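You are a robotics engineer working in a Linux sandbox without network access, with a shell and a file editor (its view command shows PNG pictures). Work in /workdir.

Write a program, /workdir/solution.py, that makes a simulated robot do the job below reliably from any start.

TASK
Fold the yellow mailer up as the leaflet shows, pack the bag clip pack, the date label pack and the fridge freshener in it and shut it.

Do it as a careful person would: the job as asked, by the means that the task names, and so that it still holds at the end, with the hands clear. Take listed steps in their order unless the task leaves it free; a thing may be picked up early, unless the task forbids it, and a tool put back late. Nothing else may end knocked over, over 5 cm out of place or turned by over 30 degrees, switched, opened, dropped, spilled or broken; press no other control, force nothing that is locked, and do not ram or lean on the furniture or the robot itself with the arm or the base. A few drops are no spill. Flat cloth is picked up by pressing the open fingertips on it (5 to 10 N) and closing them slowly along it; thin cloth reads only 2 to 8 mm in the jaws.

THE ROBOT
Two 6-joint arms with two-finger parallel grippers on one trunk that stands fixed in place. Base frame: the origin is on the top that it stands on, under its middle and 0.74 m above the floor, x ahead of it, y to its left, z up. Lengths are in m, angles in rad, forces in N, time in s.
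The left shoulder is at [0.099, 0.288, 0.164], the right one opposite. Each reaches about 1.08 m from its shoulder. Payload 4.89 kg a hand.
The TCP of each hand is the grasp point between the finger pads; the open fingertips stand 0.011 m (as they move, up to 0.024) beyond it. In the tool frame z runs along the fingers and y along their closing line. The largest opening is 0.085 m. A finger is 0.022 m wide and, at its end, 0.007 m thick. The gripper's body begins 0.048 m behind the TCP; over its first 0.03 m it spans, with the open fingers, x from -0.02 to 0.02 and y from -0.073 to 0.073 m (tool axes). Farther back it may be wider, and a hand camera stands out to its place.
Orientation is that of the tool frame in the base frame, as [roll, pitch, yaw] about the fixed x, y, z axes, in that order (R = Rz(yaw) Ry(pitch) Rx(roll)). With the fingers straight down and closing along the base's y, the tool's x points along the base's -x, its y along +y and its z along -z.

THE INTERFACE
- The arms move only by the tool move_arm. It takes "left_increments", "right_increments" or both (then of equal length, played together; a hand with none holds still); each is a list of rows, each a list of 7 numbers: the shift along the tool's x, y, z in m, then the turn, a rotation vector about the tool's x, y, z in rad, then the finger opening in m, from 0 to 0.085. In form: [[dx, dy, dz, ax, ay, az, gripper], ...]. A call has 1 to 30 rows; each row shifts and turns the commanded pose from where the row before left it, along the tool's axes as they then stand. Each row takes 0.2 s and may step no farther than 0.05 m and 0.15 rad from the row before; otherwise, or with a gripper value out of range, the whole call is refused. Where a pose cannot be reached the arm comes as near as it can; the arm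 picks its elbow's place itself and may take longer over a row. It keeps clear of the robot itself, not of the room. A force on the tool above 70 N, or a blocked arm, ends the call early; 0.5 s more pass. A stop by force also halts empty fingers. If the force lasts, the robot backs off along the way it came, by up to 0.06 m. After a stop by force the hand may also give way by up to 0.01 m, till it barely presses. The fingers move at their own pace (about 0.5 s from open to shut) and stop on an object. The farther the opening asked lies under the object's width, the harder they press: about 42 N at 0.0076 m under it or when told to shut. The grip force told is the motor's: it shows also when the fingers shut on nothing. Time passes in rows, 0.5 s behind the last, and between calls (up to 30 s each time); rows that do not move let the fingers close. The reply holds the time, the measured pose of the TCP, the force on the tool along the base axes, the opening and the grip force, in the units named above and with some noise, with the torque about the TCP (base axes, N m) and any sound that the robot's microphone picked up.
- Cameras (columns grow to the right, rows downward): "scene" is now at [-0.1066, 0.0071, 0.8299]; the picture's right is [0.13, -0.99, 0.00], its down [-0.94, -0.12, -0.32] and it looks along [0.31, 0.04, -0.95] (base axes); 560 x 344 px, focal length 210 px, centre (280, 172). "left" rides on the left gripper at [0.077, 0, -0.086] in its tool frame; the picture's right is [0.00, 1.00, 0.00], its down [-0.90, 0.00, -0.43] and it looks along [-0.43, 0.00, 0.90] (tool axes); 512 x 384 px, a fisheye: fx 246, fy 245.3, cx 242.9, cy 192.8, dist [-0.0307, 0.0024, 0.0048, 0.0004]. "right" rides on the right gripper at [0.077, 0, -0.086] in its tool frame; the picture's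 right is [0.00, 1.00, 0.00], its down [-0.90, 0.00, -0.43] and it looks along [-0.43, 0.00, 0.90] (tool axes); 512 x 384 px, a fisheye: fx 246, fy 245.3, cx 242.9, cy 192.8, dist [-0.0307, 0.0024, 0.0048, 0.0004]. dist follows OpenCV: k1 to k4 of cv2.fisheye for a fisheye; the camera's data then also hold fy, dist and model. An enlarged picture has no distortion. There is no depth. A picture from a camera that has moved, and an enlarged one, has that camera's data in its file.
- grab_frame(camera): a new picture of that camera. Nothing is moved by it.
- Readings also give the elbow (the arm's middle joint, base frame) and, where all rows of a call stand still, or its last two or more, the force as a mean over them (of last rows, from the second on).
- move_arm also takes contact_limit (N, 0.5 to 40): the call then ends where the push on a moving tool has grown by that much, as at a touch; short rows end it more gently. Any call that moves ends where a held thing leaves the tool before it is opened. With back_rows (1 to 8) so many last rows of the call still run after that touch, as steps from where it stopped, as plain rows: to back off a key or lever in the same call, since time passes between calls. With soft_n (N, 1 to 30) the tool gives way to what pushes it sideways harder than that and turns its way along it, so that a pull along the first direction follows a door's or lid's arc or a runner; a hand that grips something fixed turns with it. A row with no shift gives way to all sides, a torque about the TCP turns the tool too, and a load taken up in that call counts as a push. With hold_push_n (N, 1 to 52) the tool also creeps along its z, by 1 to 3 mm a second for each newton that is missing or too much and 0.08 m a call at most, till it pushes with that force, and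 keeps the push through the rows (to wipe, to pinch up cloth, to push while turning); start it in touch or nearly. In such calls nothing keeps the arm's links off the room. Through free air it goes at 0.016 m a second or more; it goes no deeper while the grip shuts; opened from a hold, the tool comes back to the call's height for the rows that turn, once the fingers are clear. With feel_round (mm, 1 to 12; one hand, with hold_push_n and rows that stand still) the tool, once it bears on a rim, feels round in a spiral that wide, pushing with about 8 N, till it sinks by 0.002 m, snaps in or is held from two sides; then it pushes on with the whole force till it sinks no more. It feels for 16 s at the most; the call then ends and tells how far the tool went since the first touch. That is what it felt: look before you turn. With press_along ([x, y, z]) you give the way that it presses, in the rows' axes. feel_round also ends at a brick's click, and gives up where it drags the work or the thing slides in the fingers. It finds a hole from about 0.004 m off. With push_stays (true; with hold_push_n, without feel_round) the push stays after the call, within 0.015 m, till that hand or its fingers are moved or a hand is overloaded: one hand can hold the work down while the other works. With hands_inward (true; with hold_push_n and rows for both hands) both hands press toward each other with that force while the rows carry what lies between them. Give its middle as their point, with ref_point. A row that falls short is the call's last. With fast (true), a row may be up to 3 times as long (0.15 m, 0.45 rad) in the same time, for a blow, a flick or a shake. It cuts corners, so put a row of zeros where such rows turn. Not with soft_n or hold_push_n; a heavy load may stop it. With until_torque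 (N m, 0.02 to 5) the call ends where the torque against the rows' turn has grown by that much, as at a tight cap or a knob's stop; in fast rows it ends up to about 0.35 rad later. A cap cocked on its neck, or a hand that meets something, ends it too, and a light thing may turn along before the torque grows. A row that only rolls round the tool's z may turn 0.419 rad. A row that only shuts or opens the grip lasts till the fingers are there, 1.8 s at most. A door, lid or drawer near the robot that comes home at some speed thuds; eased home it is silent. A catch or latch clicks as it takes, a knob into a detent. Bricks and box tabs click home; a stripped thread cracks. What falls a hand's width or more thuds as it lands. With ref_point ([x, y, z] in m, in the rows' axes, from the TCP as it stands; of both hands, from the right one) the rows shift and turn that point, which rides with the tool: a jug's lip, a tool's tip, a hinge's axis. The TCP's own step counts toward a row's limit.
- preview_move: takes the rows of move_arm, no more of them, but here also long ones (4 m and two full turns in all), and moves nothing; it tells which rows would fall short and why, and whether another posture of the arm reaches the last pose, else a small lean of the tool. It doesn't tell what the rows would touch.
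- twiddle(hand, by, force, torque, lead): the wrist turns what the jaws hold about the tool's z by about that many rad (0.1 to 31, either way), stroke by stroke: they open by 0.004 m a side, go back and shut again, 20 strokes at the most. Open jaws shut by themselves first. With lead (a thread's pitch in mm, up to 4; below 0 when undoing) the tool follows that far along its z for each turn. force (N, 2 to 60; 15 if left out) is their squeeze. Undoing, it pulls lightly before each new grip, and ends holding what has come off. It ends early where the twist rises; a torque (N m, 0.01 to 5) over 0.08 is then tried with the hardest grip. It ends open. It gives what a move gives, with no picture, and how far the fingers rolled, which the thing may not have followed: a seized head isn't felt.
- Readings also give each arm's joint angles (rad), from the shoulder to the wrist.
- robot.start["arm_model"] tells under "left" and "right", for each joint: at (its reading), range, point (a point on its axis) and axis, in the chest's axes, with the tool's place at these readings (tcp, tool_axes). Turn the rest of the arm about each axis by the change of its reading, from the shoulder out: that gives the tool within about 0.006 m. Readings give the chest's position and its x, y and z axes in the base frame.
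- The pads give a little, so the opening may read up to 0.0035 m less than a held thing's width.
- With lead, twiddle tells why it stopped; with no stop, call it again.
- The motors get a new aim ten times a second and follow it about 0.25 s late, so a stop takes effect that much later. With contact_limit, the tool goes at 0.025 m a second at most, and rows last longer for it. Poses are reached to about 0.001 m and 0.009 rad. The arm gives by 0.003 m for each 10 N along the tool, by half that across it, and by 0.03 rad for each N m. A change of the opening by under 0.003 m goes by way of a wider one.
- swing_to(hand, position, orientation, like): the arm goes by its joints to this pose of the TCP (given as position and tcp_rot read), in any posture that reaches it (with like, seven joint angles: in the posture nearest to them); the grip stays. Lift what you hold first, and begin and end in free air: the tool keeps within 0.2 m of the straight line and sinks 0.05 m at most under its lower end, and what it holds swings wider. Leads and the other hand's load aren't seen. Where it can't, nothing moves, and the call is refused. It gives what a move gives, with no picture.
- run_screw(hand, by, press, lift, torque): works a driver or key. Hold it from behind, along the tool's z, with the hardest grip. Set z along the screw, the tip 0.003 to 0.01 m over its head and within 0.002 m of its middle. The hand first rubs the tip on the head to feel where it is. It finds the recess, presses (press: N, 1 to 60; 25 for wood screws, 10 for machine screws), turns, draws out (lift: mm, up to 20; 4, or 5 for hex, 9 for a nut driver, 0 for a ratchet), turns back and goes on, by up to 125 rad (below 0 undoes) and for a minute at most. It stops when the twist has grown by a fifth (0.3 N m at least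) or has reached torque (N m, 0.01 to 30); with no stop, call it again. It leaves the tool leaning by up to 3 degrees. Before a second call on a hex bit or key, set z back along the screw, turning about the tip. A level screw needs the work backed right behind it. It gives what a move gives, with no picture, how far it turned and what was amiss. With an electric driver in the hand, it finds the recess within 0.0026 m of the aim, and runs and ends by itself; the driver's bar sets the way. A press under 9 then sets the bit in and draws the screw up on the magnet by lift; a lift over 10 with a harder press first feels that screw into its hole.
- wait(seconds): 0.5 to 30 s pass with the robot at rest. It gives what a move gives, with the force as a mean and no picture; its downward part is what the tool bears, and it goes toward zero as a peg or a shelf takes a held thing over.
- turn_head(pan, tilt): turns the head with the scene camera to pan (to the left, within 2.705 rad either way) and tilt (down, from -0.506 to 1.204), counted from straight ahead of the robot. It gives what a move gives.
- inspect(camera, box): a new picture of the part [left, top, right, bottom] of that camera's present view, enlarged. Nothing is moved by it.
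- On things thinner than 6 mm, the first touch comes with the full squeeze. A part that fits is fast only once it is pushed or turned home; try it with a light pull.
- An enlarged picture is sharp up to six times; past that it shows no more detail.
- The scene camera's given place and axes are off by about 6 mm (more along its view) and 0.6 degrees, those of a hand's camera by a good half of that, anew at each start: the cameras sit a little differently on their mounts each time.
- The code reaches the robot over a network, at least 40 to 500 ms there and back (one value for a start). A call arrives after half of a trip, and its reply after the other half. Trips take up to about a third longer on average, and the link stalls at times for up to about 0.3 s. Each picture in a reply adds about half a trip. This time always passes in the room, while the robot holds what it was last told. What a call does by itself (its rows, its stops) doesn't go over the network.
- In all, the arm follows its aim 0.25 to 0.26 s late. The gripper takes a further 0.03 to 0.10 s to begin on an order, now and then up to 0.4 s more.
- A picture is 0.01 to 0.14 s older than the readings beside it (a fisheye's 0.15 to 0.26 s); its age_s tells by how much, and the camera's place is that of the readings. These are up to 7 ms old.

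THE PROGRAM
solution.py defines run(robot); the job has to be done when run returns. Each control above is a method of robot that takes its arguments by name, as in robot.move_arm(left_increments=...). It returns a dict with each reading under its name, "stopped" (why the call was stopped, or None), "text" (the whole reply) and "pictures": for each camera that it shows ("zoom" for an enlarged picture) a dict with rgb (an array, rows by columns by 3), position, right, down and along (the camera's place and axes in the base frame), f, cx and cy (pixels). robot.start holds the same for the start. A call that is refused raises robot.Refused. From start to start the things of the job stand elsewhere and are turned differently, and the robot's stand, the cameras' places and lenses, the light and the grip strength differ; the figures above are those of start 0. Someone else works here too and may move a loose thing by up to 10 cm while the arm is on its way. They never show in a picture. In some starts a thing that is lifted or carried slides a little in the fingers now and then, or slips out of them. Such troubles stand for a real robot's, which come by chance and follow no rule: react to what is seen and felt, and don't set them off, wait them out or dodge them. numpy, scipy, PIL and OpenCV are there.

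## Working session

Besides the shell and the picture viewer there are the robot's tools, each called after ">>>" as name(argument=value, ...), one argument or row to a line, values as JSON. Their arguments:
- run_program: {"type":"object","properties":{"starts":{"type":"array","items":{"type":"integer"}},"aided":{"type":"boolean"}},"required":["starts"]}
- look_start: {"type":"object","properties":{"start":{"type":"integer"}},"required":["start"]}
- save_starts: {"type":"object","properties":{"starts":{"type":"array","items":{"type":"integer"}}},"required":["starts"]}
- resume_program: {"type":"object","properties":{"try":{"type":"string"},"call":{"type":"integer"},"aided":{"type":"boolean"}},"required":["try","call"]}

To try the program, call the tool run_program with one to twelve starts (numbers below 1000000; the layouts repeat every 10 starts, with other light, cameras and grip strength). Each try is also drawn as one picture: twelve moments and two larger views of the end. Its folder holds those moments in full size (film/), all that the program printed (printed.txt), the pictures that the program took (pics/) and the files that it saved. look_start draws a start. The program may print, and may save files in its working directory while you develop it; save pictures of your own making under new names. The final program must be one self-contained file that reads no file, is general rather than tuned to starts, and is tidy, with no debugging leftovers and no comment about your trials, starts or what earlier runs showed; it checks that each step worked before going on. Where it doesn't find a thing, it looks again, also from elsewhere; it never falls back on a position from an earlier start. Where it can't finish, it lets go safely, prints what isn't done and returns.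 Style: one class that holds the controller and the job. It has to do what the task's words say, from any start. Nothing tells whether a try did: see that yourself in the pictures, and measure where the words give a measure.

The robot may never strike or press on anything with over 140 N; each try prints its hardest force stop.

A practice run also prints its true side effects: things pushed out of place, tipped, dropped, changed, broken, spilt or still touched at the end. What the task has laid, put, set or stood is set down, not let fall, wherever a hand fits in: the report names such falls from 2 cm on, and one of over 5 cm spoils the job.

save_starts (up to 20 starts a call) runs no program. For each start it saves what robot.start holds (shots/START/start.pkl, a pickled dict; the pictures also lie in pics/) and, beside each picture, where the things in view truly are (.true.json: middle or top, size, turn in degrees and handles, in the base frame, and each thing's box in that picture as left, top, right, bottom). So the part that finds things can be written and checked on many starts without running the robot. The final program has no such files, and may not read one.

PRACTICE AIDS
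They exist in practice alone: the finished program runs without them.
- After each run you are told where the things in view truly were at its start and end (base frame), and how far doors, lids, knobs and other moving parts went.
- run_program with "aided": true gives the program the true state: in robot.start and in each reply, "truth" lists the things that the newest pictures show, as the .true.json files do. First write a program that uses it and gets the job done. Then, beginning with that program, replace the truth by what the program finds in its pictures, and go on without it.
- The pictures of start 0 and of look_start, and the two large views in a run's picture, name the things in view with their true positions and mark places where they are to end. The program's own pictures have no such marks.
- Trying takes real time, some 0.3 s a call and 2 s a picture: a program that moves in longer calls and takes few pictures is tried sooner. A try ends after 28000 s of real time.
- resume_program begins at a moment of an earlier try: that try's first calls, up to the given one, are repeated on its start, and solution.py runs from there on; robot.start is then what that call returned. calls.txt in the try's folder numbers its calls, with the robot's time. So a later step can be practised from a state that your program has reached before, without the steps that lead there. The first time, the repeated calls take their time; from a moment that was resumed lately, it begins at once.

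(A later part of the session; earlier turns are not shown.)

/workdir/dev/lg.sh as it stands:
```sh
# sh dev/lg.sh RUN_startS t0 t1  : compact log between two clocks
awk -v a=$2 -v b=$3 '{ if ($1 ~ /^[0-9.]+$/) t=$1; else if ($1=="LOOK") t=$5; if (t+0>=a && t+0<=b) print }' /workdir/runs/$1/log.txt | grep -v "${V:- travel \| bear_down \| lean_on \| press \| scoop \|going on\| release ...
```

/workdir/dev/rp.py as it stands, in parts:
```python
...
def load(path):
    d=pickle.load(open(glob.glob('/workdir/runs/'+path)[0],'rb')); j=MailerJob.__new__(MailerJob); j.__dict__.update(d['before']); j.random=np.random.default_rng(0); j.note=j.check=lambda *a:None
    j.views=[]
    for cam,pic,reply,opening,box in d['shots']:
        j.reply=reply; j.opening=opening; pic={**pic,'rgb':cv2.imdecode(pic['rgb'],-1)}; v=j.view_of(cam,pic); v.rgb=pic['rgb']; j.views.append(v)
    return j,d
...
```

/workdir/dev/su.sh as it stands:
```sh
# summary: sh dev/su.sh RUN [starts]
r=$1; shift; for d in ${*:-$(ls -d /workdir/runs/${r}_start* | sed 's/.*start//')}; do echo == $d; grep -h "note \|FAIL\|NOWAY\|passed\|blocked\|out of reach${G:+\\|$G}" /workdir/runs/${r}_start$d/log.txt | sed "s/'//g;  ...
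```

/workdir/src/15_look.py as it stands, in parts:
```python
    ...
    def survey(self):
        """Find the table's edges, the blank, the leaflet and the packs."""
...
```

View /workdir/pics/a.png

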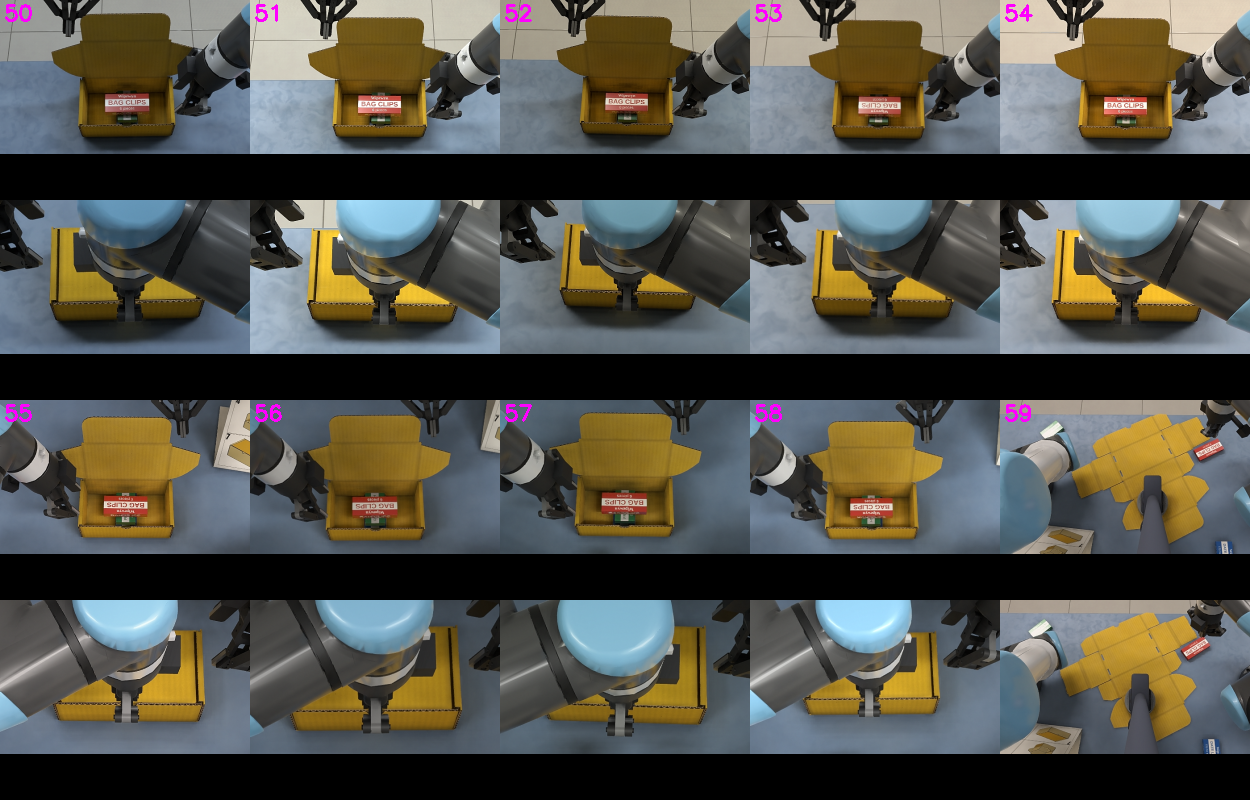

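>>> run_program(
  starts=[60,61,62,63,64,65,66,67,68,69],
)

```text
start 60: the program ran to its end; ended at 1201 s after 543 calls; force stops 0; side effects: none; picture: runs/084_start60/film.png
truly, at the start (base frame, m): yellow mailer middle [0.229, 0.067, 0.002], turned 110.0 degrees; bag clip pack middle [0.227, -0.279, 0.009], turned 176.0 degrees; yellow mailer inside top [0.226, 0.066, 0.003], turned 110.0 degrees; date label pack middle [0.047, -0.17, 0.008], turned 105.0 degrees; fridge freshener middle [0.195, 0.426, 0.009], turned 147.0 degrees; yellow mailer right front ear middle [0.273, 0.216, 0.002], turned to -0.0 degrees (shut 90.0, open 0.0); yellow mailer front wall middle [0.316, 0.099, 0.002], turned to -0.0 degrees (shut 90.0, open 0.0); yellow mailer left front ear middle [0.358, -0.019, 0.002], turned to -0.0 degrees (shut 90.0, open 0.0); yellow mailer left inner wall middle [0.304, -0.139, 0.002], turned to 0.0 degrees (shut 90.0, open 0.0); yellow mailer left wall top middle [0.291, -0.102, 0.002], turned to 0.0 degrees (shut 90.0, open 0.0)
truly, at the end (base frame, m): yellow mailer middle [0.237, -0.002, 0.002], turned -92.0 degrees
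truly, parts that move: yellow mailer right front ear turns from 90 (shut) to 0 (open) degrees: -0 at the start, -49.4 to 160.6 on the way, 89.5 at the end; yellow mailer front wall turns from 90 (shut) to 0 (open) degrees: -0 at the start, -0 to 152.7 on the way, 89.2 at the end; yellow mailer left front ear turns from 90 (shut) to 0 (open) degrees: -0 at the start, -49.4 to 151.6 on the way, 89.5 at the end; yellow mailer left inner wall turns from 90 (shut) to 0 (open) degrees: 0 at the start, -0.1 to 139 on the way, 98.4 at the end; yellow mailer left wall top turns from 90 (shut) to 0 (open) degrees: 0 at the start, -1.3 to 85 on the way, 80.9 at the end; yellow mailer left lid wing turns from 90 (shut) to 0 (open) degrees: 0 at the start, -0.4 to 166.6 on the way, 89.2 at the end; yellow mailer tuck flap turns from 90 (shut) to 0 (open) degrees: -0 at the start, -0 to 117.9 on the way, 89.5 at the end; yellow mailer lid turns from 90 (shut) to 0 (open) degrees: -0 at the start, -35.5 to 90.2 on the way, 90.2 at the end
The mailer is folded, packed and shut.

start 61: the program ran to its end; ended at 1027 s after 560 calls; force stops 0; side effects: none; picture: runs/084_start61/film.png
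truly, at the start (base frame, m): yellow mailer middle [0.169, 0.082, 0.002], turned 64.0 degrees; bag clip pack middle [0.133, -0.245, 0.009], turned 42.0 degrees; yellow mailer inside top [0.165, 0.084, 0.003], turned 64.0 degrees; date label pack middle [0.261, -0.181, 0.008], turned 174.0 degrees; fridge freshener middle [0.259, 0.446, 0.009], turned -126.0 degrees; yellow mailer right inner wall middle [0.264, 0.279, 0.002], turned to 0.0 degrees (shut 90.0, open 0.0); yellow mailer front wall middle [0.253, 0.042, 0.002], turned to -0.0 degrees (shut 90.0, open 0.0)
truly, at the end (base frame, m): yellow mailer middle [0.24, -0.001, 0.002], turned -90.0 degrees
truly, parts that move: yellow mailer right inner wall turns from 90 (shut) to 0 (open) degrees: 0 at the start, -0.1 to 136.8 on the way, 94.4 at the end; yellow mailer front wall turns from 90 (shut) to 0 (open) degrees: -0 at the start, -0 to 151.3 on the way, 89.1 at the end; yellow mailer right wall top turns from 90 (shut) to 0 (open) degrees: 0 at the start, -0.2 to 86.4 on the way, 85 at the end; yellow mailer left front ear turns from 90 (shut) to 0 (open) degrees: -0 at the start, -42.6 to 154.9 on the way, 89.5 at the end; yellow mailer left wall top turns from 90 (shut) to 0 (open) degrees: 0 at the start, -1.3 to 85 on the way, 82.7 at the end; yellow mailer left inner wall turns from 90 (shut) to 0 (open) degrees: 0 at the start, 0 to 132 on the way, 96.7 at the end; yellow mailer left outer wall turns from 90 (shut) to 0 (open) degrees: -0 at the start, -2 to 90.4 on the way, 89.7 at the end; yellow mailer left back ear turns from 90 (shut) to 0 (open) degrees: 0 at the start, -12.3 to 151.4 on the way, 89.5 at the end
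The mailer is folded, packed and shut.

start 62: the program ran to its end; ended at 1130 s after 547 calls; force stops 0; side effects: none; picture: runs/084_start62/film.png
truly, at the start (base frame, m): yellow mailer middle [0.201, -0.021, 0.002], turned 77.0 degrees; bag clip pack middle [0.32, -0.263, 0.009], turned 91.0 degrees; yellow mailer inside top [0.197, -0.02, 0.003], turned 77.0 degrees; date label pack middle [0.007, -0.228, 0.008], turned 171.0 degrees; fridge freshener middle [0.165, 0.285, 0.009], turned -110.0 degrees; yellow mailer right front ear middle [0.319, 0.08, 0.002], turned to -0.0 degrees (shut 90.0, open 0.0); yellow mailer front wall middle [0.292, -0.042, 0.002], turned to -0.0 degrees (shut 90.0, open 0.0); yellow mailer left front ear middle [0.262, -0.164, 0.002], turned to -0.0 degrees (shut 90.0, open 0.0); yellow mailer right outer wall middle [0.233, 0.115, 0.002], turned to -0.0 degrees (shut 90.0, open 0.0); yellow mailer right wall top middle [0.242, 0.154, 0.002], turned to 0.0 degrees (shut 90.0, open 0.0); yellow mailer right inner wall middle [0.251, 0.192, 0.002], turned to 0.0 degrees (shut 90.0, open 0.0); yellow mailer left inner wall middle [0.152, -0.235, 0.002], turned to 0.0 degrees (shut 90.0, open 0.0); yellow mailer left wall top middle [0.161, -0.197, 0.002], turned to 0.0 degrees (shut 90.0, open 0.0)
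truly, at the end (base frame, m): yellow mailer middle [0.238, -0.002, 0.002], turned -90.0 degrees
truly, parts that move: yellow mailer right front ear turns from 90 (shut) to 0 (open) degrees: -0 at the start, -39 to 154.6 on the way, 89.5 at the end; yellow mailer front wall turns from 90 (shut) to 0 (open) degrees: -0 at the start, -0.1 to 150.4 on the way, 89.1 at the end; yellow mailer left front ear turns from 90 (shut) to 0 (open) degrees: -0 at the start, -39 to 153.7 on the way, 89.5 at the end; yellow mailer right outer wall turns from 90 (shut) to 0 (open) degrees: -0 at the start, -0.1 to 90.5 on the way, 89.6 at the end; yellow mailer right wall top turns from 90 (shut) to 0 (open) degrees: 0 at the start, -1 to 87.5 on the way, 85.8 at the end; yellow mailer right inner wall turns from 90 (shut) to 0 (open) degrees: 0 at the start, -0.1 to 137.8 on the way, 93.6 at the end; yellow mailer left inner wall turns from 90 (shut) to 0 (open) degrees: 0 at the start, 0 to 133 on the way, 93 at the end; yellow mailer left wall top turns from 90 (shut) to 0 (open) degrees: 0 at the start, -0.8 to 87.8 on the way, 86.4 at the end
The mailer is folded, packed and shut.

start 63: the program ran to its end; ended at 958 s after 545 calls; force stops 0; side effects: none; picture: runs/084_start63/film.png
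truly, at the start (base frame, m): yellow mailer middle [0.232, 0.069, 0.002], turned 76.0 degrees; bag clip pack middle [0.182, -0.338, 0.009], turned -71.0 degrees; yellow mailer inside top [0.228, 0.07, 0.003], turned 76.0 degrees; date label pack middle [0.053, -0.198, 0.008], turned -74.0 degrees; fridge freshener middle [0.287, 0.451, 0.009], turned 50.0 degrees; yellow mailer right front ear middle [0.351, 0.169, 0.002], turned to -0.0 degrees (shut 90.0, open 0.0); yellow mailer right inner wall middle [0.284, 0.282, 0.002], turned to 0.0 degrees (shut 90.0, open 0.0); yellow mailer left front ear middle [0.291, -0.074, 0.002], turned to -0.0 degrees (shut 90.0, open 0.0); yellow mailer right wall top middle [0.275, 0.244, 0.002], turned to 0.0 degrees (shut 90.0, open 0.0); yellow mailer front wall middle [0.322, 0.047, 0.002], turned to -0.0 degrees (shut 90.0, open 0.0)
truly, at the end (base frame, m): 
truly, parts that move: yellow mailer right front ear turns from 90 (shut) to 0 (open) degrees: -0 at the start, -42.3 to 154.6 on the way, 89.5 at the end; yellow mailer right inner wall turns from 90 (shut) to 0 (open) degrees: 0 at the start, -0.1 to 138.1 on the way, 94.1 at the end; yellow mailer left front ear turns from 90 (shut) to 0 (open) degrees: -0 at the start, -42.3 to 153.8 on the way, 89.5 at the end; yellow mailer right wall top turns from 90 (shut) to 0 (open) degrees: 0 at the start, -0.7 to 86.6 on the way, 85.3 at the end; yellow mailer front wall turns from 90 (shut) to 0 (open) degrees: -0 at the start, -0 to 151.2 on the way, 89.2 at the end; yellow mailer left inner wall turns from 90 (shut) to 0 (open) degrees: 0 at the start, 0 to 131.9 on the way, 97.5 at the end; yellow mailer left wall top turns from 90 (shut) to 0 (open) degrees: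 0 at the start, -0.9 to 84.4 on the way, 81.9 at the end; yellow mailer left back ear turns from 90 (shut) to 0 (open) degrees: 0 at the start, -12.5 to 151.8 on the way, 89.5 at the end
The mailer is folded, packed and shut.

start 64: the program ran to its end; ended at 935 s after 509 calls; force stops 0; side effects: none; picture: runs/084_start64/film.png
truly, at the start (base frame, m): yellow mailer middle [0.188, 0.16, 0.002], turned 107.0 degrees; bag clip pack middle [0.087, -0.101, 0.009], turned 25.0 degrees; yellow mailer inside top [0.184, 0.159, 0.003], turned 107.0 degrees; date label pack middle [0.105, -0.245, 0.008], turned -137.0 degrees; fridge freshener middle [0.279, 0.497, 0.009], turned 130.0 degrees; yellow mailer right front ear middle [0.238, 0.307, 0.002], turned to -0.0 degrees (shut 90.0, open 0.0); yellow mailer left front ear middle [0.313, 0.068, 0.002], turned to -0.0 degrees (shut 90.0, open 0.0); yellow mailer right inner wall middle [0.123, 0.369, 0.002], turned to 0.0 degrees (shut 90.0, open 0.0); yellow mailer right wall top middle [0.135, 0.332, 0.002], turned to 0.0 degrees (shut 90.0, open 0.0); yellow mailer right outer wall middle [0.146, 0.294, 0.002], turned to -0.0 degrees (shut 90.0, open 0.0); yellow mailer left wall top middle [0.242, -0.011, 0.002], turned to 0.0 degrees (shut 90.0, open 0.0); yellow mailer left outer wall middle [0.23, 0.027, 0.002], turned to -0.0 degrees (shut 90.0, open 0.0); yellow mailer left inner wall middle [0.254, -0.049, 0.002], turned to 0.0 degrees (shut 90.0, open 0.0); yellow mailer front wall middle [0.277, 0.188, 0.002], turned to -0.0 degrees (shut 90.0, open 0.0); yellow mailer left back ear middle [0.138, 0.014, 0.002], turned to 0.0 degrees (shut 90.0, open 0.0); yellow mailer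 right back ear middle [0.063, 0.252, 0.002], turned to 0.0 degrees (shut 90.0, open 0.0)
truly, at the end (base frame, m): yellow mailer middle [0.081, 0.083, 0.002], turned -43.0 degrees; bag clip pack middle [-0.129, -0.128, 0.009], turned -180.0 degrees; yellow mailer inside top [0.084, 0.086, 0.003], turned -43.0 degrees; date label pack middle [-0.183, -0.258, 0.008], turned -90.0 degrees; fridge freshener middle [0.279, 0.497, 0.009], turned 130.0 degrees; yellow mailer left wall top middle [0.008, 0.151, 0.075], turned to 81.5 degrees (shut 90.0, open 0.0); yellow mailer front wall middle [0.042, 0.041, 0.038], turned to 88.9 degrees (shut 90.0, open 0.0); yellow mailer left inner wall middle [0.011, 0.149, 0.04], turned to 97.8 degrees (shut 90.0, open 0.0); yellow mailer left outer wall middle [0.006, 0.154, 0.038], turned to 89.7 degrees (shut 90.0, open 0.0); yellow mailer lid middle [0.13, 0.134, 0.128], turned to -13.4 degrees (shut 90.0, open 0.0); yellow mailer left back ear middle [0.03, 0.174, 0.037], turned to 89.5 degrees (shut 90.0, open 0.0); yellow mailer left lid wing middle [0.043, 0.216, 0.127], turned to 0.2 degrees (shut 90.0, open 0.0); yellow mailer back wall middle [0.12, 0.124, 0.038], turned to 89.4 degrees (shut 90.0, open 0.0); yellow mailer right wall top middle [0.155, 0.014, 0.075], turned to 85.6 degrees (shut 90.0, open 0.0); yellow mailer tuck flap middle [0.144, 0.149, 0.213], turned to 0.8 degrees (shut 90.0, open 0.0); yellow mailer right front ear middle [0.133, -0.009, 0.037], turned to 89.5 degrees (shut 90.0, open 0.0)
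truly, parts that move: yellow mailer right front ear turns from 90 (shut) to 0 (open) degrees: -0 at the start, -43.9 to 154.4 on the way, 89.5 at the end; yellow mailer left front ear turns from 90 (shut) to 0 (open) degrees: -0 at the start, -43.9 to 152.3 on the way, 89.5 at the end; yellow mailer right inner wall turns from 90 (shut) to 0 (open) degrees: 0 at the start, 0 to 138.9 on the way, 93.8 at the end; yellow mailer right wall top turns from 90 (shut) to 0 (open) degrees: 0 at the start, -0.1 to 86.7 on the way, 85.6 at the end; yellow mailer right outer wall turns from 90 (shut) to 0 (open) degrees: -0 at the start, -0 to 90.5 on the way, 89.6 at the end; yellow mailer left wall top turns from 90 (shut) to 0 (open) degrees: 0 at the start, -1.2 to 81.6 on the way, 81.5 at the end; yellow mailer left outer wall turns from 90 (shut) to 0 (open) degrees: -0 at the start, -0.9 to 90.4 on the way, 89.7 at the end; yellow mailer left inner wall turns from 90 (shut) to 0 (open) degrees: 0 at the start, 0 to 133.3 on the way, 97.8 at the end
Not done: packing the date label pack, packing the fridge freshener, packing the bag clip pack, shutting the lid (a move was stopped: out of reach).

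start 65: the program ran to its end; ended at 1119 s after 583 calls; force stops 0; side effects: none; picture: runs/084_start65/film.png
truly, at the start (base frame, m): yellow mailer middle [0.193, -0.019, 0.002], turned -72.0 degrees; bag clip pack middle [0.088, 0.272, 0.009], turned -177.0 degrees; yellow mailer inside top [0.197, -0.018, 0.003], turned -72.0 degrees; date label pack middle [0.251, 0.233, 0.008], turned -133.0 degrees; fridge freshener middle [0.109, -0.266, 0.009], turned -61.0 degrees; yellow mailer right lid wing middle [0.405, -0.077, 0.002], turned to 0.0 degrees (shut 90.0, open 0.0); yellow mailer tuck flap middle [0.453, 0.063, 0.002], turned to -0.0 degrees (shut 90.0, open 0.0); yellow mailer lid middle [0.369, 0.037, 0.002], turned to -0.0 degrees (shut 90.0, open 0.0); yellow mailer right back ear middle [0.318, -0.111, 0.002], turned to 0.0 degrees (shut 90.0, open 0.0); yellow mailer left lid wing middle [0.333, 0.15, 0.002], turned to 0.0 degrees (shut 90.0, open 0.0); yellow mailer back wall middle [0.282, 0.009, 0.002], turned to -0.0 degrees (shut 90.0, open 0.0)
truly, at the end (base frame, m): mailer leaflet middle [0.427, -0.448, 0.133], turned -101.0 degrees
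truly, parts that move: yellow mailer right lid wing turns from 90 (shut) to 0 (open) degrees: 0 at the start, 0 to 170.5 on the way, 89.2 at the end; yellow mailer tuck flap turns from 90 (shut) to 0 (open) degrees: -0 at the start, -0.6 to 116.5 on the way, 89.7 at the end; yellow mailer lid turns from 90 (shut) to 0 (open) degrees: -0 at the start, -35.6 to 90 on the way, 90 at the end; yellow mailer right back ear turns from 90 (shut) to 0 (open) degrees: 0 at the start, -11 to 151.8 on the way, 89.5 at the end; yellow mailer left lid wing turns from 90 (shut) to 0 (open) degrees: 0 at the start, -21.5 to 171.9 on the way, 89.4 at the end; yellow mailer back wall turns from 90 (shut) to 0 (open) degrees: -0 at the start, -0.1 to 142.9 on the way, 91 at the end; yellow mailer right inner wall turns from 90 (shut) to 0 (open) degrees: 0 at the start, 0 to 131.5 on the way, 95.5 at the end; yellow mailer left back ear turns from 90 (shut) to 0 (open) degrees: 0 at the start, -11 to 158.5 on the way, 89.5 at the end
The mailer is folded, packed and shut.

start 66: the program ran to its end; ended at 1040 s after 539 calls; force stops 0; side effects: none; picture: runs/084_start66/film.png
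truly, at the start (base frame, m): yellow mailer middle [0.17, -0.064, 0.002], turned -115.0 degrees; bag clip pack middle [0.002, 0.188, 0.009], turned -103.0 degrees; yellow mailer inside top [0.173, -0.065, 0.003], turned -115.0 degrees; date label pack middle [0.151, 0.232, 0.008], turned -128.0 degrees; fridge freshener middle [0.231, -0.327, 0.009], turned -81.0 degrees; mailer leaflet middle [0.469, -0.49, 0.133], turned -102.0 degrees; yellow mailer tuck flap middle [0.416, -0.178, 0.002], turned to -0.0 degrees (shut 90.0, open 0.0); yellow mailer right lid wing middle [0.286, -0.249, 0.002], turned to 0.0 degrees (shut 90.0, open 0.0); yellow mailer left lid wing middle [0.387, -0.033, 0.002], turned to 0.0 degrees (shut 90.0, open 0.0); yellow mailer left inner wall middle [0.262, 0.135, 0.002], turned to 0.0 degrees (shut 90.0, open 0.0); yellow mailer lid middle [0.337, -0.141, 0.002], turned to -0.0 degrees (shut 90.0, open 0.0); yellow mailer left back ear middle [0.305, 0.011, 0.002], turned to 0.0 degrees (shut 90.0, open 0.0); yellow mailer left wall top middle [0.246, 0.1, 0.002], turned to 0.0 degrees (shut 90.0, open 0.0); yellow mailer left outer wall middle [0.229, 0.063, 0.002], turned to -0.0 degrees (shut 90.0, open 0.0); yellow mailer right back ear middle [0.2, -0.216, 0.002], turned to 0.0 degrees (shut 90.0, open 0.0); yellow mailer back wall middle [0.254, -0.103, 0.002], turned to -0.0 degrees (shut 90.0, open 0.0)
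truly, at the end (base frame, m): yellow mailer middle [0.24, 0.006, 0.002], turned -91.0 degrees; mailer leaflet middle [0.472, -0.489, 0.133], turned -102.0 degrees
truly, parts that move: yellow mailer tuck flap turns from 90 (shut) to 0 (open) degrees: -0 at the start, -0.4 to 110.2 on the way, 89.7 at the end; yellow mailer right lid wing turns from 90 (shut) to 0 (open) degrees: 0 at the start, 0 to 171.6 on the way, 89.8 at the end; yellow mailer left lid wing turns from 90 (shut) to 0 (open) degrees: 0 at the start, -22.4 to 172 on the way, 89.9 at the end; yellow mailer left inner wall turns from 90 (shut) to 0 (open) degrees: 0 at the start, 0 to 137.7 on the way, 100.3 at the end; yellow mailer lid turns from 90 (shut) to 0 (open) degrees: -0 at the start, -36.1 to 90 on the way, 89.9 at the end; yellow mailer left back ear turns from 90 (shut) to 0 (open) degrees: 0 at the start, -11.6 to 158 on the way, 89.5 at the end; yellow mailer left wall top turns from 90 (shut) to 0 (open) degrees: 0 at the start, -0.8 to 80.7 on the way, 79.1 at the end; yellow mailer left outer wall turns from 90 (shut) to 0 (open) degrees: -0 at the start, -0.1 to 90.5 on the way, 89.7 at the end
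The mailer is folded, packed and shut.

start 67: the program ran to its end; ended at 887 s after 524 calls; force stops 0; side effects: none; picture: runs/084_start67/film.png
truly, at the start (base frame, m): yellow mailer middle [0.038, -0.175, 0.002], turned -93.0 degrees; bag clip pack middle [0.198, 0.066, 0.009], turned -108.0 degrees; yellow mailer inside top [0.042, -0.175, 0.003], turned -93.0 degrees; date label pack middle [0.177, 0.257, 0.008], turned 135.0 degrees; fridge freshener middle [-0.013, -0.657, 0.009], turned -106.0 degrees; mailer leaflet middle [0.343, -0.623, 0.133], turned -104.0 degrees; yellow mailer tuck flap middle [0.309, -0.191, 0.002], turned to -0.0 degrees (shut 90.0, open 0.0); yellow mailer left lid wing middle [0.228, -0.067, 0.002], turned to 0.0 degrees (shut 90.0, open 0.0); yellow mailer right lid wing middle [0.214, -0.305, 0.002], turned to 0.0 degrees (shut 90.0, open 0.0); yellow mailer lid middle [0.222, -0.186, 0.002], turned to -0.0 degrees (shut 90.0, open 0.0); yellow mailer left back ear middle [0.137, -0.055, 0.002], turned to 0.0 degrees (shut 90.0, open 0.0); yellow mailer right back ear middle [0.122, -0.305, 0.002], turned to 0.0 degrees (shut 90.0, open 0.0)
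truly, at the end (base frame, m): mailer leaflet middle [0.343, -0.623, 0.133], turned -104.0 degrees
truly, parts that move: yellow mailer tuck flap turns from 90 (shut) to 0 (open) degrees: -0 at the start, -0 to 114 on the way, 89.1 at the end; yellow mailer left lid wing turns from 90 (shut) to 0 (open) degrees: 0 at the start, -20.3 to 172 on the way, 89.2 at the end; yellow mailer right lid wing turns from 90 (shut) to 0 (open) degrees: 0 at the start, 0 to 163.4 on the way, 88.3 at the end; yellow mailer lid turns from 90 (shut) to 0 (open) degrees: -0 at the start, -36.5 to 90.6 on the way, 90.6 at the end; yellow mailer left back ear turns from 90 (shut) to 0 (open) degrees: 0 at the start, -12.8 to 160.9 on the way, 89.5 at the end; yellow mailer right back ear turns from 90 (shut) to 0 (open) degrees: 0 at the start, -12.8 to 150 on the way, 89.5 at the end; yellow mailer left inner wall turns from 90 (shut) to 0 (open) degrees: 0 at the start, 0 to 136.5 on the way, 95.6 at the end; yellow mailer left wall top turns from 90 (shut) to 0 (open) degrees: 0 at the start, -1 to 85.4 on the way, 83.8 at the end
The mailer is folded, packed and shut.

start 68: the program ran to its end; ended at 815 s after 408 calls; force stops 1, the hardest at 70 N; side effects: none; picture: runs/084_start68/film.png
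truly, at the start (base frame, m): yellow mailer middle [0.179, -0.065, 0.002], turned -111.0 degrees; bag clip pack middle [0.041, 0.141, 0.009], turned -61.0 degrees; yellow mailer inside top [0.183, -0.067, 0.003], turned -111.0 degrees; date label pack middle [0.154, 0.31, 0.008], turned -151.0 degrees; fridge freshener middle [0.196, -0.426, 0.009], turned 176.0 degrees; mailer leaflet middle [0.444, -0.553, 0.133], turned -101.0 degrees; yellow mailer right lid wing middle [0.307, -0.244, 0.002], turned to 0.0 degrees (shut 90.0, open 0.0); yellow mailer tuck flap middle [0.433, -0.165, 0.002], turned to -0.0 degrees (shut 90.0, open 0.0); yellow mailer lid middle [0.351, -0.133, 0.002], turned to -0.0 degrees (shut 90.0, open 0.0); yellow mailer right back ear middle [0.219, -0.215, 0.002], turned to 0.0 degrees (shut 90.0, open 0.0); yellow mailer left lid wing middle [0.394, -0.022, 0.002], turned to 0.0 degrees (shut 90.0, open 0.0); yellow mailer left back ear middle [0.31, 0.018, 0.002], turned to 0.0 degrees (shut 90.0, open 0.0); yellow mailer back wall middle [0.266, -0.099, 0.002], turned to -0.0 degrees (shut 90.0, open 0.0); yellow mailer left inner wall middle [0.259, 0.138, 0.002], turned to 0.0 degrees (shut 90.0, open 0.0); yellow mailer left wall top middle [0.245, 0.102, 0.002], turned to 0.0 degrees (shut 90.0, open 0.0); yellow mailer left outer wall middle [0.23, 0.065, 0.002], turned to -0.0 degrees (shut 90.0, open 0.0)
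truly, at the end (base frame, m): yellow mailer middle [0.279, 0.143, 0.002], turned -91.0 degrees; bag clip pack middle [-0.027, 0.139, 0.009], turned 180.0 degrees; yellow mailer inside top [0.283, 0.143, 0.003], turned -91.0 degrees; date label pack middle [0.421, 0.399, 0.008], turned -135.0 degrees; fridge freshener middle [0.196, -0.426, 0.009], turned 176.0 degrees; yellow mailer left lid wing middle [0.381, 0.261, 0.12], turned to 0.1 degrees (shut 90.0, open 0.0); yellow mailer tuck flap middle [0.398, 0.142, 0.206], turned to 1.1 degrees (shut 90.0, open 0.0); mailer leaflet middle [0.444, -0.553, 0.133], turned -101.0 degrees; yellow mailer lid middle [0.38, 0.142, 0.121], turned to 14.2 degrees (shut 90.0, open 0.0); yellow mailer left back ear middle [0.354, 0.268, 0.032], turned to -3.1 degrees (shut 90.0, open 0.0); yellow mailer left inner wall middle [0.282, 0.363, 0.002], turned to -0.0 degrees (shut 90.0, open 0.0); yellow mailer left wall top middle [0.281, 0.323, 0.002], turned to 0.0 degrees (shut 90.0, open 0.0); yellow mailer left front ear middle [0.21, 0.268, 0.035], turned to -19.4 degrees (shut 90.0, open 0.0); yellow mailer left outer wall middle [0.281, 0.283, 0.002], turned to 0.0 degrees (shut 90.0, open 0.0)
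truly, parts that move: yellow mailer right lid wing turns from 90 (shut) to 0 (open) degrees: 0 at the start, 0 to 0.1 on the way, 0.1 at the end; yellow mailer tuck flap turns from 90 (shut) to 0 (open) degrees: -0 at the start, -0 to 11.3 on the way, 1.1 at the end; yellow mailer lid turns from 90 (shut) to 0 (open) degrees: -0 at the start, -0.1 to 35.4 on the way, 14.2 at the end; yellow mailer right back ear turns from 90 (shut) to 0 (open) degrees: 0 at the start, -11.5 to 152.9 on the way, 82.3 at the end; yellow mailer left lid wing turns from 90 (shut) to 0 (open) degrees: 0 at the start, 0 to 0.2 on the way, 0.1 at the end; yellow mailer left back ear turns from 90 (shut) to 0 (open) degrees: 0 at the start, -11.5 to 0.1 on the way, -3.1 at the end; yellow mailer back wall turns from 90 (shut) to 0 (open) degrees: -0 at the start, -0 to 143.3 on the way, 63.4 at the end; yellow mailer left inner wall turns from 90 (shut) to 0 (open) degrees: 0 at the start, 0 to 0.1 on the way, -0 at the end
Not done: the first side wall, bending the lid back, the second side wall, packing the date label pack, packing the fridge freshener, packing the bag clip pack, shutting the lid (the fingers missed the edge of the card).

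start 69: the program ran to its end; ended at 1106 s after 576 calls; force stops 0; side effects: none; picture: runs/084_start69/film.png
truly, at the start (base frame, m): yellow mailer middle [0.202, -0.008, 0.002], turned 101.0 degrees; bag clip pack middle [0.078, -0.279, 0.009], turned 113.0 degrees; yellow mailer inside top [0.198, -0.009, 0.003], turned 101.0 degrees; date label pack middle [0.217, -0.343, 0.008], turned 121.0 degrees; fridge freshener middle [0.183, 0.369, 0.009], turned 88.0 degrees; yellow mailer front wall middle [0.293, 0.009, 0.002], turned to -0.0 degrees (shut 90.0, open 0.0); yellow mailer left front ear middle [0.315, -0.114, 0.002], turned to -0.0 degrees (shut 90.0, open 0.0); yellow mailer right front ear middle [0.269, 0.132, 0.002], turned to -0.0 degrees (shut 90.0, open 0.0); yellow mailer left outer wall middle [0.228, -0.146, 0.002], turned to -0.0 degrees (shut 90.0, open 0.0); yellow mailer right outer wall middle [0.176, 0.13, 0.002], turned to -0.0 degrees (shut 90.0, open 0.0); yellow mailer left wall top middle [0.235, -0.185, 0.002], turned to 0.0 degrees (shut 90.0, open 0.0); yellow mailer right wall top middle [0.169, 0.169, 0.002], turned to 0.0 degrees (shut 90.0, open 0.0); yellow mailer left inner wall middle [0.242, -0.223, 0.002], turned to 0.0 degrees (shut 90.0, open 0.0)
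truly, at the end (base frame, m): 
truly, parts that move: yellow mailer front wall turns from 90 (shut) to 0 (open) degrees: -0 at the start, -0 to 151.2 on the way, 89.2 at the end; yellow mailer left front ear turns from 90 (shut) to 0 (open) degrees: -0 at the start, -42.1 to 151 on the way, 89.5 at the end; yellow mailer right front ear turns from 90 (shut) to 0 (open) degrees: -0 at the start, -42.1 to 160.8 on the way, 89.5 at the end; yellow mailer left outer wall turns from 90 (shut) to 0 (open) degrees: -0 at the start, -1.2 to 90.5 on the way, 89.7 at the end; yellow mailer right outer wall turns from 90 (shut) to 0 (open) degrees: -0 at the start, -0 to 90.4 on the way, 89.6 at the end; yellow mailer left wall top turns from 90 (shut) to 0 (open) degrees: 0 at the start, -0.8 to 85.6 on the way, 82.2 at the end; yellow mailer right wall top turns from 90 (shut) to 0 (open) degrees: 0 at the start, -0.6 to 86.5 on the way, 84.9 at the end; yellow mailer left inner wall turns from 90 (shut) to 0 (open) degrees: 0 at the start, 0 to 133.7 on the way, 97.2 at the end
The mailer is folded, packed and shut.
```

```bash
cd /workdir; W=170 sh dev/su.sh 084 60 61 62 63 64 65 66 67 68 69 | cut -c1-170 | uniq -c; grep -v "retries 0" /tmp/mc.txt | cut -c1-200; wc -l /tmp/mc.txt
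```

```text
      1 == 60
      1 == 61
      1 the bag clip pack was not taken up [pack_in]
      1 == 62
      1 == 63
      1 the card lies too flat for a finger to get under it [front_wall, fold_front, under_edge]
      1 == 64
      1 a move was stopped: out of reach [pack_in, bring_to_middle, bring_to, shift_box, lead, go, go_both]
      1 2    a move was stopped: out of reach [pack_in, bring_to_middle, bring_to, shift_box, pinch_front, travel, go, go_both]
      1 NOWAY right [-0.004 -0.072  0.114] [-0.    0.01 -1.  ] q [ 1.36 -0.28  2.36  2.09  1.57  0.58] [ 90.  68.  -1. 189.  31. 157.  44. 114.] other [0.36 0.4  0.38]
      1 NOWAY right [ 0.36 -0.4   0.38] [-0. -0. -1.] q [-0.4  -0.51  1.79  1.28  1.57 -0.46] [179.  68. 126. 277. 174.  -5.  17. 114.] other [0.36 0.4  0.38]
      1 NOWAY right [-0.004 -0.072  0.114] [-0.    0.01 -1.  ] q [ 1.36 -0.28  2.36  2.09  1.57  0.58] [ 90.  68.  -1. 189.  31. 157.  44. 114.] other [0.36 0.4  0.38]
      1 NOWAY right [ 0.36 -0.4   0.38] [-0. -0. -1.] q [-0.4  -0.51  1.79  1.28  1.57 -0.46] [179.  68. 126. 277. 174.  -5.  17. 114.] other [0.36 0.4  0.38]
      1 3    a move was stopped: out of reach [pack_in, bring_to_middle, bring_to, shift_box, pinch_front, travel, go, go_both]
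      1 NOWAY right [-0.004 -0.072  0.114] [-0.    0.01 -1.  ] q [ 1.36 -0.28  2.36  2.09  1.57  0.58] [ 90.  68.  -1. 189.  31. 157.  43. 114.] other [0.36 0.4  0.38]
      1 NOWAY right [ 0.36 -0.4   0.38] [-0. -0. -1.] q [-0.4  -0.51  1.79  1.28  1.57 -0.46] [179.  68. 126. 277. 174.  -5.  18. 114.] other [0.36 0.4  0.38]
      1 NOWAY right [-0.004 -0.072  0.114] [-0.    0.01 -1.  ] q [ 1.36 -0.28  2.36  2.09  1.57  0.58] [ 90.  68.  -1. 189.  31. 157.  43. 114.] other [0.36 0.4  0.38]
      1 NOWAY right [ 0.36 -0.4   0.38] [-0. -0. -1.] q [-0.4  -0.51  1.79  1.28  1.57 -0.46] [179.  68. 126. 277. 174.  -5.  18. 114.] other [0.36 0.4  0.38]
      1 2    a move was stopped: out of reach [pack_in, bring_to_middle, bring_to, shift_box, pinch_front, travel, go, go_both]
      1 NOWAY right [-0.004 -0.072  0.114] [-0.    0.01 -1.  ] q [ 1.36 -0.28  2.36  2.09  1.57  0.58] [ 90.  68.  -1. 189.  31. 157.  43. 114.] other [0.36 0.4  0.38]
      1 NOWAY right [ 0.36 -0.4   0.38] [-0. -0. -1.] q [-0.4  -0.51  1.79  1.28  1.57 -0.46] [179.  68. 126. 277. 174.  -5.  18. 114.] other [0.36 0.4  0.38]
      1 NOWAY right [-0.004 -0.072  0.114] [-0.    0.01 -1.  ] q [ 1.36 -0.28  2.36  2.09  1.57  0.58] [ 90.  68.  -1. 189.  31. 157.  43. 114.] other [0.36 0.4  0.38]
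      1 NOWAY right [ 0.36 -0.4   0.38] [-0. -0. -1.] q [-0.4  -0.51  1.79  1.28  1.57 -0.46] [179.  68. 126. 277. 174.  -5.  18. 114.] other [0.36 0.4  0.38]
      1 == 65
      1 the mailer has been moved [lay_out, slide_blank, confirm, confirm]
      1 the card lies too flat for a finger to get under it [front_wall, fold_front, under_edge]
      1 == 66
      1 the mailer has been moved [lay_out, slide_blank, confirm, confirm]
      1 the card lies too flat for a finger to get under it [front_wall, fold_front, under_edge]
      1 == 67
      1 == 68
      1 the card lies too flat for a finger to get under it [front_wall, fold_front, under_edge]
      1 528.7 squeeze r [187   1  44] e [-0.4  0.1  0.7] F [1 0 0] w3.0/19N  1 (left hand): the force on the tool passed i
      1 a move was stopped: stopped in row 1 (left hand): the force on the tool passed its limit at 70 N (the readings are from after the stop)[side_wall, raise_side, squeeze,
      1 7    the fingers missed the edge of the card [side_wall, raise_side, lean_on]
      1 == 69
      1 the right hand finds nothing to press on [lay_out, slide_blank, put_aside, drag_pack, drag_pack, press, bear_down]
64 /tmp/mc.txt
```

```bash
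cd /workdir && awk '/MARK 7/,0' runs/084_start64/log.txt | cut -c1-260 | head -24
```

```text
#### MARK 7 pack_in ('date label pack',) clock 836.1
839.8 draw_back l [-99 -45 178] e [ 1.2  0.3 -0.4] F [1 0 0] w45.3  
841.2 draw_back r [124 -16 181] e [-0.3 -0.8 -0.4] F [0 0 0] w56.8  
846.4 travel l [-537  112  382] e [0.4 0.2 2.3] F [ 0  0 -1] w45.3  
848.6 travel r [ 50 -68 100] e [ 0.1  0.9 -0.1] F [0 0 0] w50.9  
  LOOK 49 confirm clock 848.6 pics 3 cpu 1 share 0.67
853.2 pinch_front r [ 51 -57  45] e [ 0.8 -0.9 -0.4] F [1 0 0] w34.8  
854.6 squeeze r [ 51 -57  45] e [0.  0.1 0.2] F [0 0 2] w2.9/31N  
859.5 lead r [ 79 -11  45] e [28.9 45.9  0. ] F [18 17  1] w16.9/35N   , approached as far as the arm can: row 20 (row 20: the arm would meet the robot's body; short by 0.006 m and 0.0 rad)
right_position: [0.3603, -0.3993, 0.4066]
right_tcp_rot: [-3.134, -0.002, -3.075]
right_wrist_force: 
  note RETRY a move was stopped: out of reach ['pack_in', 'bring_to_middle', 'bring_to', 'shift_box', 'lead', 'go', 'go_both']
   (going on)
861.7 draw_back r [ 77 -13  46] e [0.3 0.1 1. ] F [0 0 0] w45.0  
861.7 draw_back r [ 77 -13  46] e [0.3 0.1 1. ] F [0 0 0] w45.0  
863.7 draw_back r [ 76 -15 130] e [ 1.1 -0.8 -0.4] F [ 0 -1  0] w45.0  
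871.6 travel l [-43  42 311] e [-0.2 -0.4  0.8] F [0 0 0] w70.8  
875.8 travel l [-60   0 240] e [-0.2 -0.1 -0.3] F [0 0 0] w70.8  
879.4 travel r [ 59   0 240] e [-0.5  0.4 -0.3] F [0 0 0] w70.0  
  LOOK 50 locate clock 879.4 pics 6 cpu 5 share 0.74
  SEEN [   0.0822   -0.0832 -136.2951] front=88 back=90 lid=-15 flap=4 Rout=90 Rtop=86 Rinn=101 Rfe=90 Rbe=90 Rwin=6 Lout=90 Ltop=76 Linn=101 Lfe=89 Lbe=90
886.2 travel l [-534 -159  380] e [ 0.2 -1.4 -0.5] F [0 0 1] w70.8  
888.4 travel r [ 43 -70 126] e [-7.4 -1.8 26.2] F [ 1 -1  0] w50.1   , approached as far as the arm can: row 7 (row 7: the arm would meet the robot's body; short by 0.006 m and 0.035 rad)
```

```bash
cd /workdir && grep -n "SEEN\|MARK" runs/084_start64/log.txt | cut -c1-190 | tail -22 | head -14; awk '/MARK 6/,/MARK 7/' runs/084_start64/log.txt | cut -c1-150 | tail -16
```

```text
245:  SEEN [  0.2752   0.1434 -89.7797] front=79 back=65 lid=-2 flap=4 Rfe=-21 Rbe=81 Lfe=-20 Lbe=-5 Lwin=-2
250:  SEEN [  0.276    0.1436 -89.8638] front=74 back=67 lid=-5 flap=5 Rfe=78 Rbe=81 Lfe=-20 Lbe=-5
263:  SEEN [  0.2758   0.1436 -89.8185] front=73 back=66 lid=-4 flap=5 Rinn=12 Rfe=78 Rbe=81 Lfe=-19 Lbe=-7 Lwin=-6
274:  SEEN [  0.2766   0.1434 -90.288 ] front=77 back=66 lid=-2 flap=4 Rout=33 Rinn=29 Rfe=78 Rbe=81 Lfe=-20 Lbe=-5
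310:  SEEN [  0.2737   0.1386 -94.926 ] front=82 back=89 flap=3 Rout=89 Rtop=86 Rinn=101 Rfe=90 Rbe=90 Rwin=-2 Lfe=-19
311:#### MARK 5 bend_lid_back () clock 652.1
323:  SEEN [  0.2711   0.124  -92.4748] front=84 back=90 lid=-14 Rout=90 Rtop=86 Rinn=101 Rfe=90 Rbe=90 Lfe=-20 Lwin=2
324:#### MARK 6 side_wall (-1,) clock 674.4
335:  SEEN [  0.2748  -0.1436 -89.7313] front=89 back=91 lid=-16 flap=3 Rout=91 Rtop=86 Rinn=101 Rfe=90 Rbe=90 Lout=-2 Lfe=-20 Lbe=-4 Lwin=-2
344:  SEEN [  0.2701  -0.144  -87.6468] front=85 back=90 lid=-16 flap=5 Rout=91 Rtop=86 Rinn=102 Rfe=90 Rbe=90 Rwin=-3 Lfe=-22 Lbe=87
350:  SEEN [  0.271   -0.1432 -87.6547] front=84 back=91 lid=-15 flap=3 Rout=91 Rtop=86 Rinn=102 Rfe=90 Rbe=90 Lout=-2 Lfe=81 Lbe=87
363:  SEEN [  0.2713  -0.1439 -87.67  ] front=85 back=91 lid=-16 flap=4 Rout=91 Rtop=86 Rinn=102 Rfe=90 Rbe=90 Rwin=-3 Linn=15 Lfe=81 Lbe=87
375:  SEEN [  0.273   -0.1421 -87.5848] front=84 back=91 lid=-16 flap=2 Rout=91 Rtop=86 Rinn=102 Rfe=90 Rbe=90 Rwin=-2 Lout=33 Ltop=2 Linn=30 Lfe=81 Lbe=86 Lwin=-2
402:  SEEN [  0.2729  -0.1425 -87.3452] front=84 back=91 lid=-15 flap=2 Rout=91 Rtop=86 Rinn=102 Rfe=90 Rbe=90 Lout=90 Ltop=76 Linn=101 Lfe=89 Lbe=90 Lwin=-3
820.4 press_home l [-99   1  11] e [0.7 0.5 8.6] F [-1 -1 21] w9.0/2N H[ 1 -1 26]  heard: click, click
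821.6 press_home l [-99   0  10] e [ 0.7  0.5 11.1] F [ 1 -2 30] w9.0/3N H[ 1 -1 27] 
822.8 press_home l [-99   0  10] e [0.6 0.3 7.7] F [ 3  0 21] w9.4/2N H[ 1 -1 28] 
824.0 press_home l [-99   0  10] e [0.6 0.3 4.4] F [ 6  0 12] w9.4/3N H[ 0 -2 27] 
825.1 press_home l [-99   0  10] e [0.5 0.4 1.1] F [7 0 5] w9.2/2N H[-1 -1 27] 
826.8 lock_side l [-101    1   14] e [-1.2  0.6 -0.6] F [0 0 0] w16.5 H[ 1 -1 26] 
828.2 lock_side l [-99   0  36] e [ 0.4 -0.3 -0.1] F [-1 -1 -1] w16.5 H[ 0 -1 27] 
829.4 lock_side l [-99   0  36] e [0.  0.1 0.2] F [0 0 1] w45.3 H[ 0  0 27] 
830.8 lock_side l [-99 -22 102] e [ 0.1 -0.5 -0.2] F [0 0 0] w45.3 H[ 0 -2 28] 
832.2 draw_back l [-99 -34 140] e [-0.1  1.  -0.2] F [-1  0 -1] w45.3 H[ 0 -1 26] 
833.7 release r [109 -15  72] e [ 0.7 -1.1 -0. ] F [1 0 1] w56.8  
834.7 release r [109 -14 103] e [-0.1  0.9  0.4] F [0 0 0] w56.8  
836.1 draw_back r [117 -14 142] e [0.2 0.2 0.5] F [0 0 0] w56.8  
  LOOK 48 locate clock 836.1 pics 3 cpu 1 share 0.64 Lout~0.3
  SEEN [  0.2729  -0.1425 -87.3452] front=84 back=91 lid=-15 flap=2 Rout=91 Rtop=86 Rinn=102 Rfe=90 Rbe=90 Lout=90 Ltop=76 Linn=101 Lfe=89 Lbe=90 Lwin
#### MARK 7 pack_in ('date label pack',) clock 836.1
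```

```bash
cd /workdir && sh dev/lg.sh 084_start68 495 560 | cut -c1-170 | head -36
```

```text
LK28 locate 513.7 pics 3 share 0.77 Rout~0.5 Rinn~1.7
 SEEN [0.2755 0.1455 -90.3563] front=74 back=67 lid=9 flap=5 Rinn=12 Rfe=81 Rbe=81 Lfe=-19 Lbe=-6 Lwin=-5
519.3 raise_side r [229 -1 3] e [0.5 -1 -0.6] F [0 -1 -1] w60.0 H[-2 -2 29] 
527.5 raise_side r [187 1 44] e [0.4 0.9 -0.3] F [1 0 0] w30.0 H[-2 -3 30] 
528.7 squeeze r [187 1 44] e [-0.4 0.1 0.7] F [1 0 0] w3.0/19N 1 (left hand): the force on the tool passed i
 note RETRY a move was stopped: stopped in row 1 (left hand): the force on the tool passed its limit at 70 N (the readings are from after the stop)
LK29 locate 534.8 pics 3 share 0.79 Rout~0.4 Rinn~1.2
 SEEN [0.278 0.1872 -90.3992] front=73 back=66 lid=11 flap=5 Rinn=26 Rfe=82 Rbe=81 Lfe=-19 Lbe=-4
LK30 confirm 548.8 pics 3 share 0.83
553.1 pinch_front l [49 -57 45] e [-0.9 -0.4 -0.2] F [-1 0 0] w34.8 
554.5 squeeze l [49 -57 45] e [0 0 0.4] F [0 -1 1] w2.8/20N 
556.6 lead l [50 -56 45] e [-0.3 0.3 0.2] F [-1 1 2] w2.8/19N 
557.9 unpinch l [50 -56 45] e [-0.4 0.2 0.1] F [0 -1 0] w34.8 
559.4 unpinch l [50 -58 109] e [0.1 -1.5 -0.9] F [0 0 0] w34.8 
LK31 locate 559.4 pics 3 share 0.84
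 SEEN [0.2759 0.1424 -90.424 ] front=79 back=65 lid=11 flap=4 Rtop=2 Rinn=27 Rfe=81 Rbe=78 Lfe=-19 Lbe=-4
```

```bash
cd /workdir && sh dev/lg.sh 084_start68 559.5 620 | cut -c1-170 | head -24; sh dev/lg.sh 084_start68 513 528 | wc -l; grep -n " 52[0-9]\.[0-9] s " runs/084_start68/calls.txt; head -3 runs/084_start64/log.txt | cut -c1-100; python3 - <<'E'
import pickle
d=pickle.load(open('/workdir/runs/084_start64/survey.pkl','rb')); print('farthest',d['far'])
d=pickle.load(open('/workdir/runs/084_start64/looks/001_locate.pkl','rb')); print(d['before']['table'],d['before']['walls'])
E
```

```text
LK32 confirm 570.1 pics 3 share 0.80
577.9 raise_side r [222 0 16] e [0.8 0.3 0.2] F [1 0 1] w59.9 H[0 -7 25] 
 note RETRY the fingers missed the edge of the card [side_wall, raise_side, lean_on]
LK33 locate 596.0 pics 3 share 0.82 Rout~0.4 Rinn~1.3
 SEEN [0.2763 0.1428 -90.5251] front=79 back=65 lid=11 flap=4 Rtop=2 Rinn=26 Rfe=81 Rbe=81 Lfe=-19 Lbe=-4
LK34 confirm 602.3 pics 3 share 0.82
609.0 raise_side r [220 0 17] e [-0.9 0 -0.9] F [0 -1 -1] w60.0 H[-1 -7 26] 
 note RETRY the fingers missed the edge of the card [side_wall, raise_side, lean_on]
4
249:249 522.0 s move_arm
250:250 527.5 s move_arm
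251:251 528.7 s move_arm
#### MARK 0 survey () clock 0.0
3.1 survey l [314 496 400] e [-0.2 -0.1 -0.4] F [ 0 -1  0] w85.1  
3.1 survey r [345  51 399] e [-0.6 -1.4 -0.6] F [ 1  0 -1] w85.2  
farthest 0.3851
(np.float64(-0.31999999999999973), np.float64(0.3900000000000009), np.float64(-0.8199999999999996), np.float64(0.5400000000000016)) (np.float64(-0.31999999999999973), np.float64(0.3950000000000009))
```

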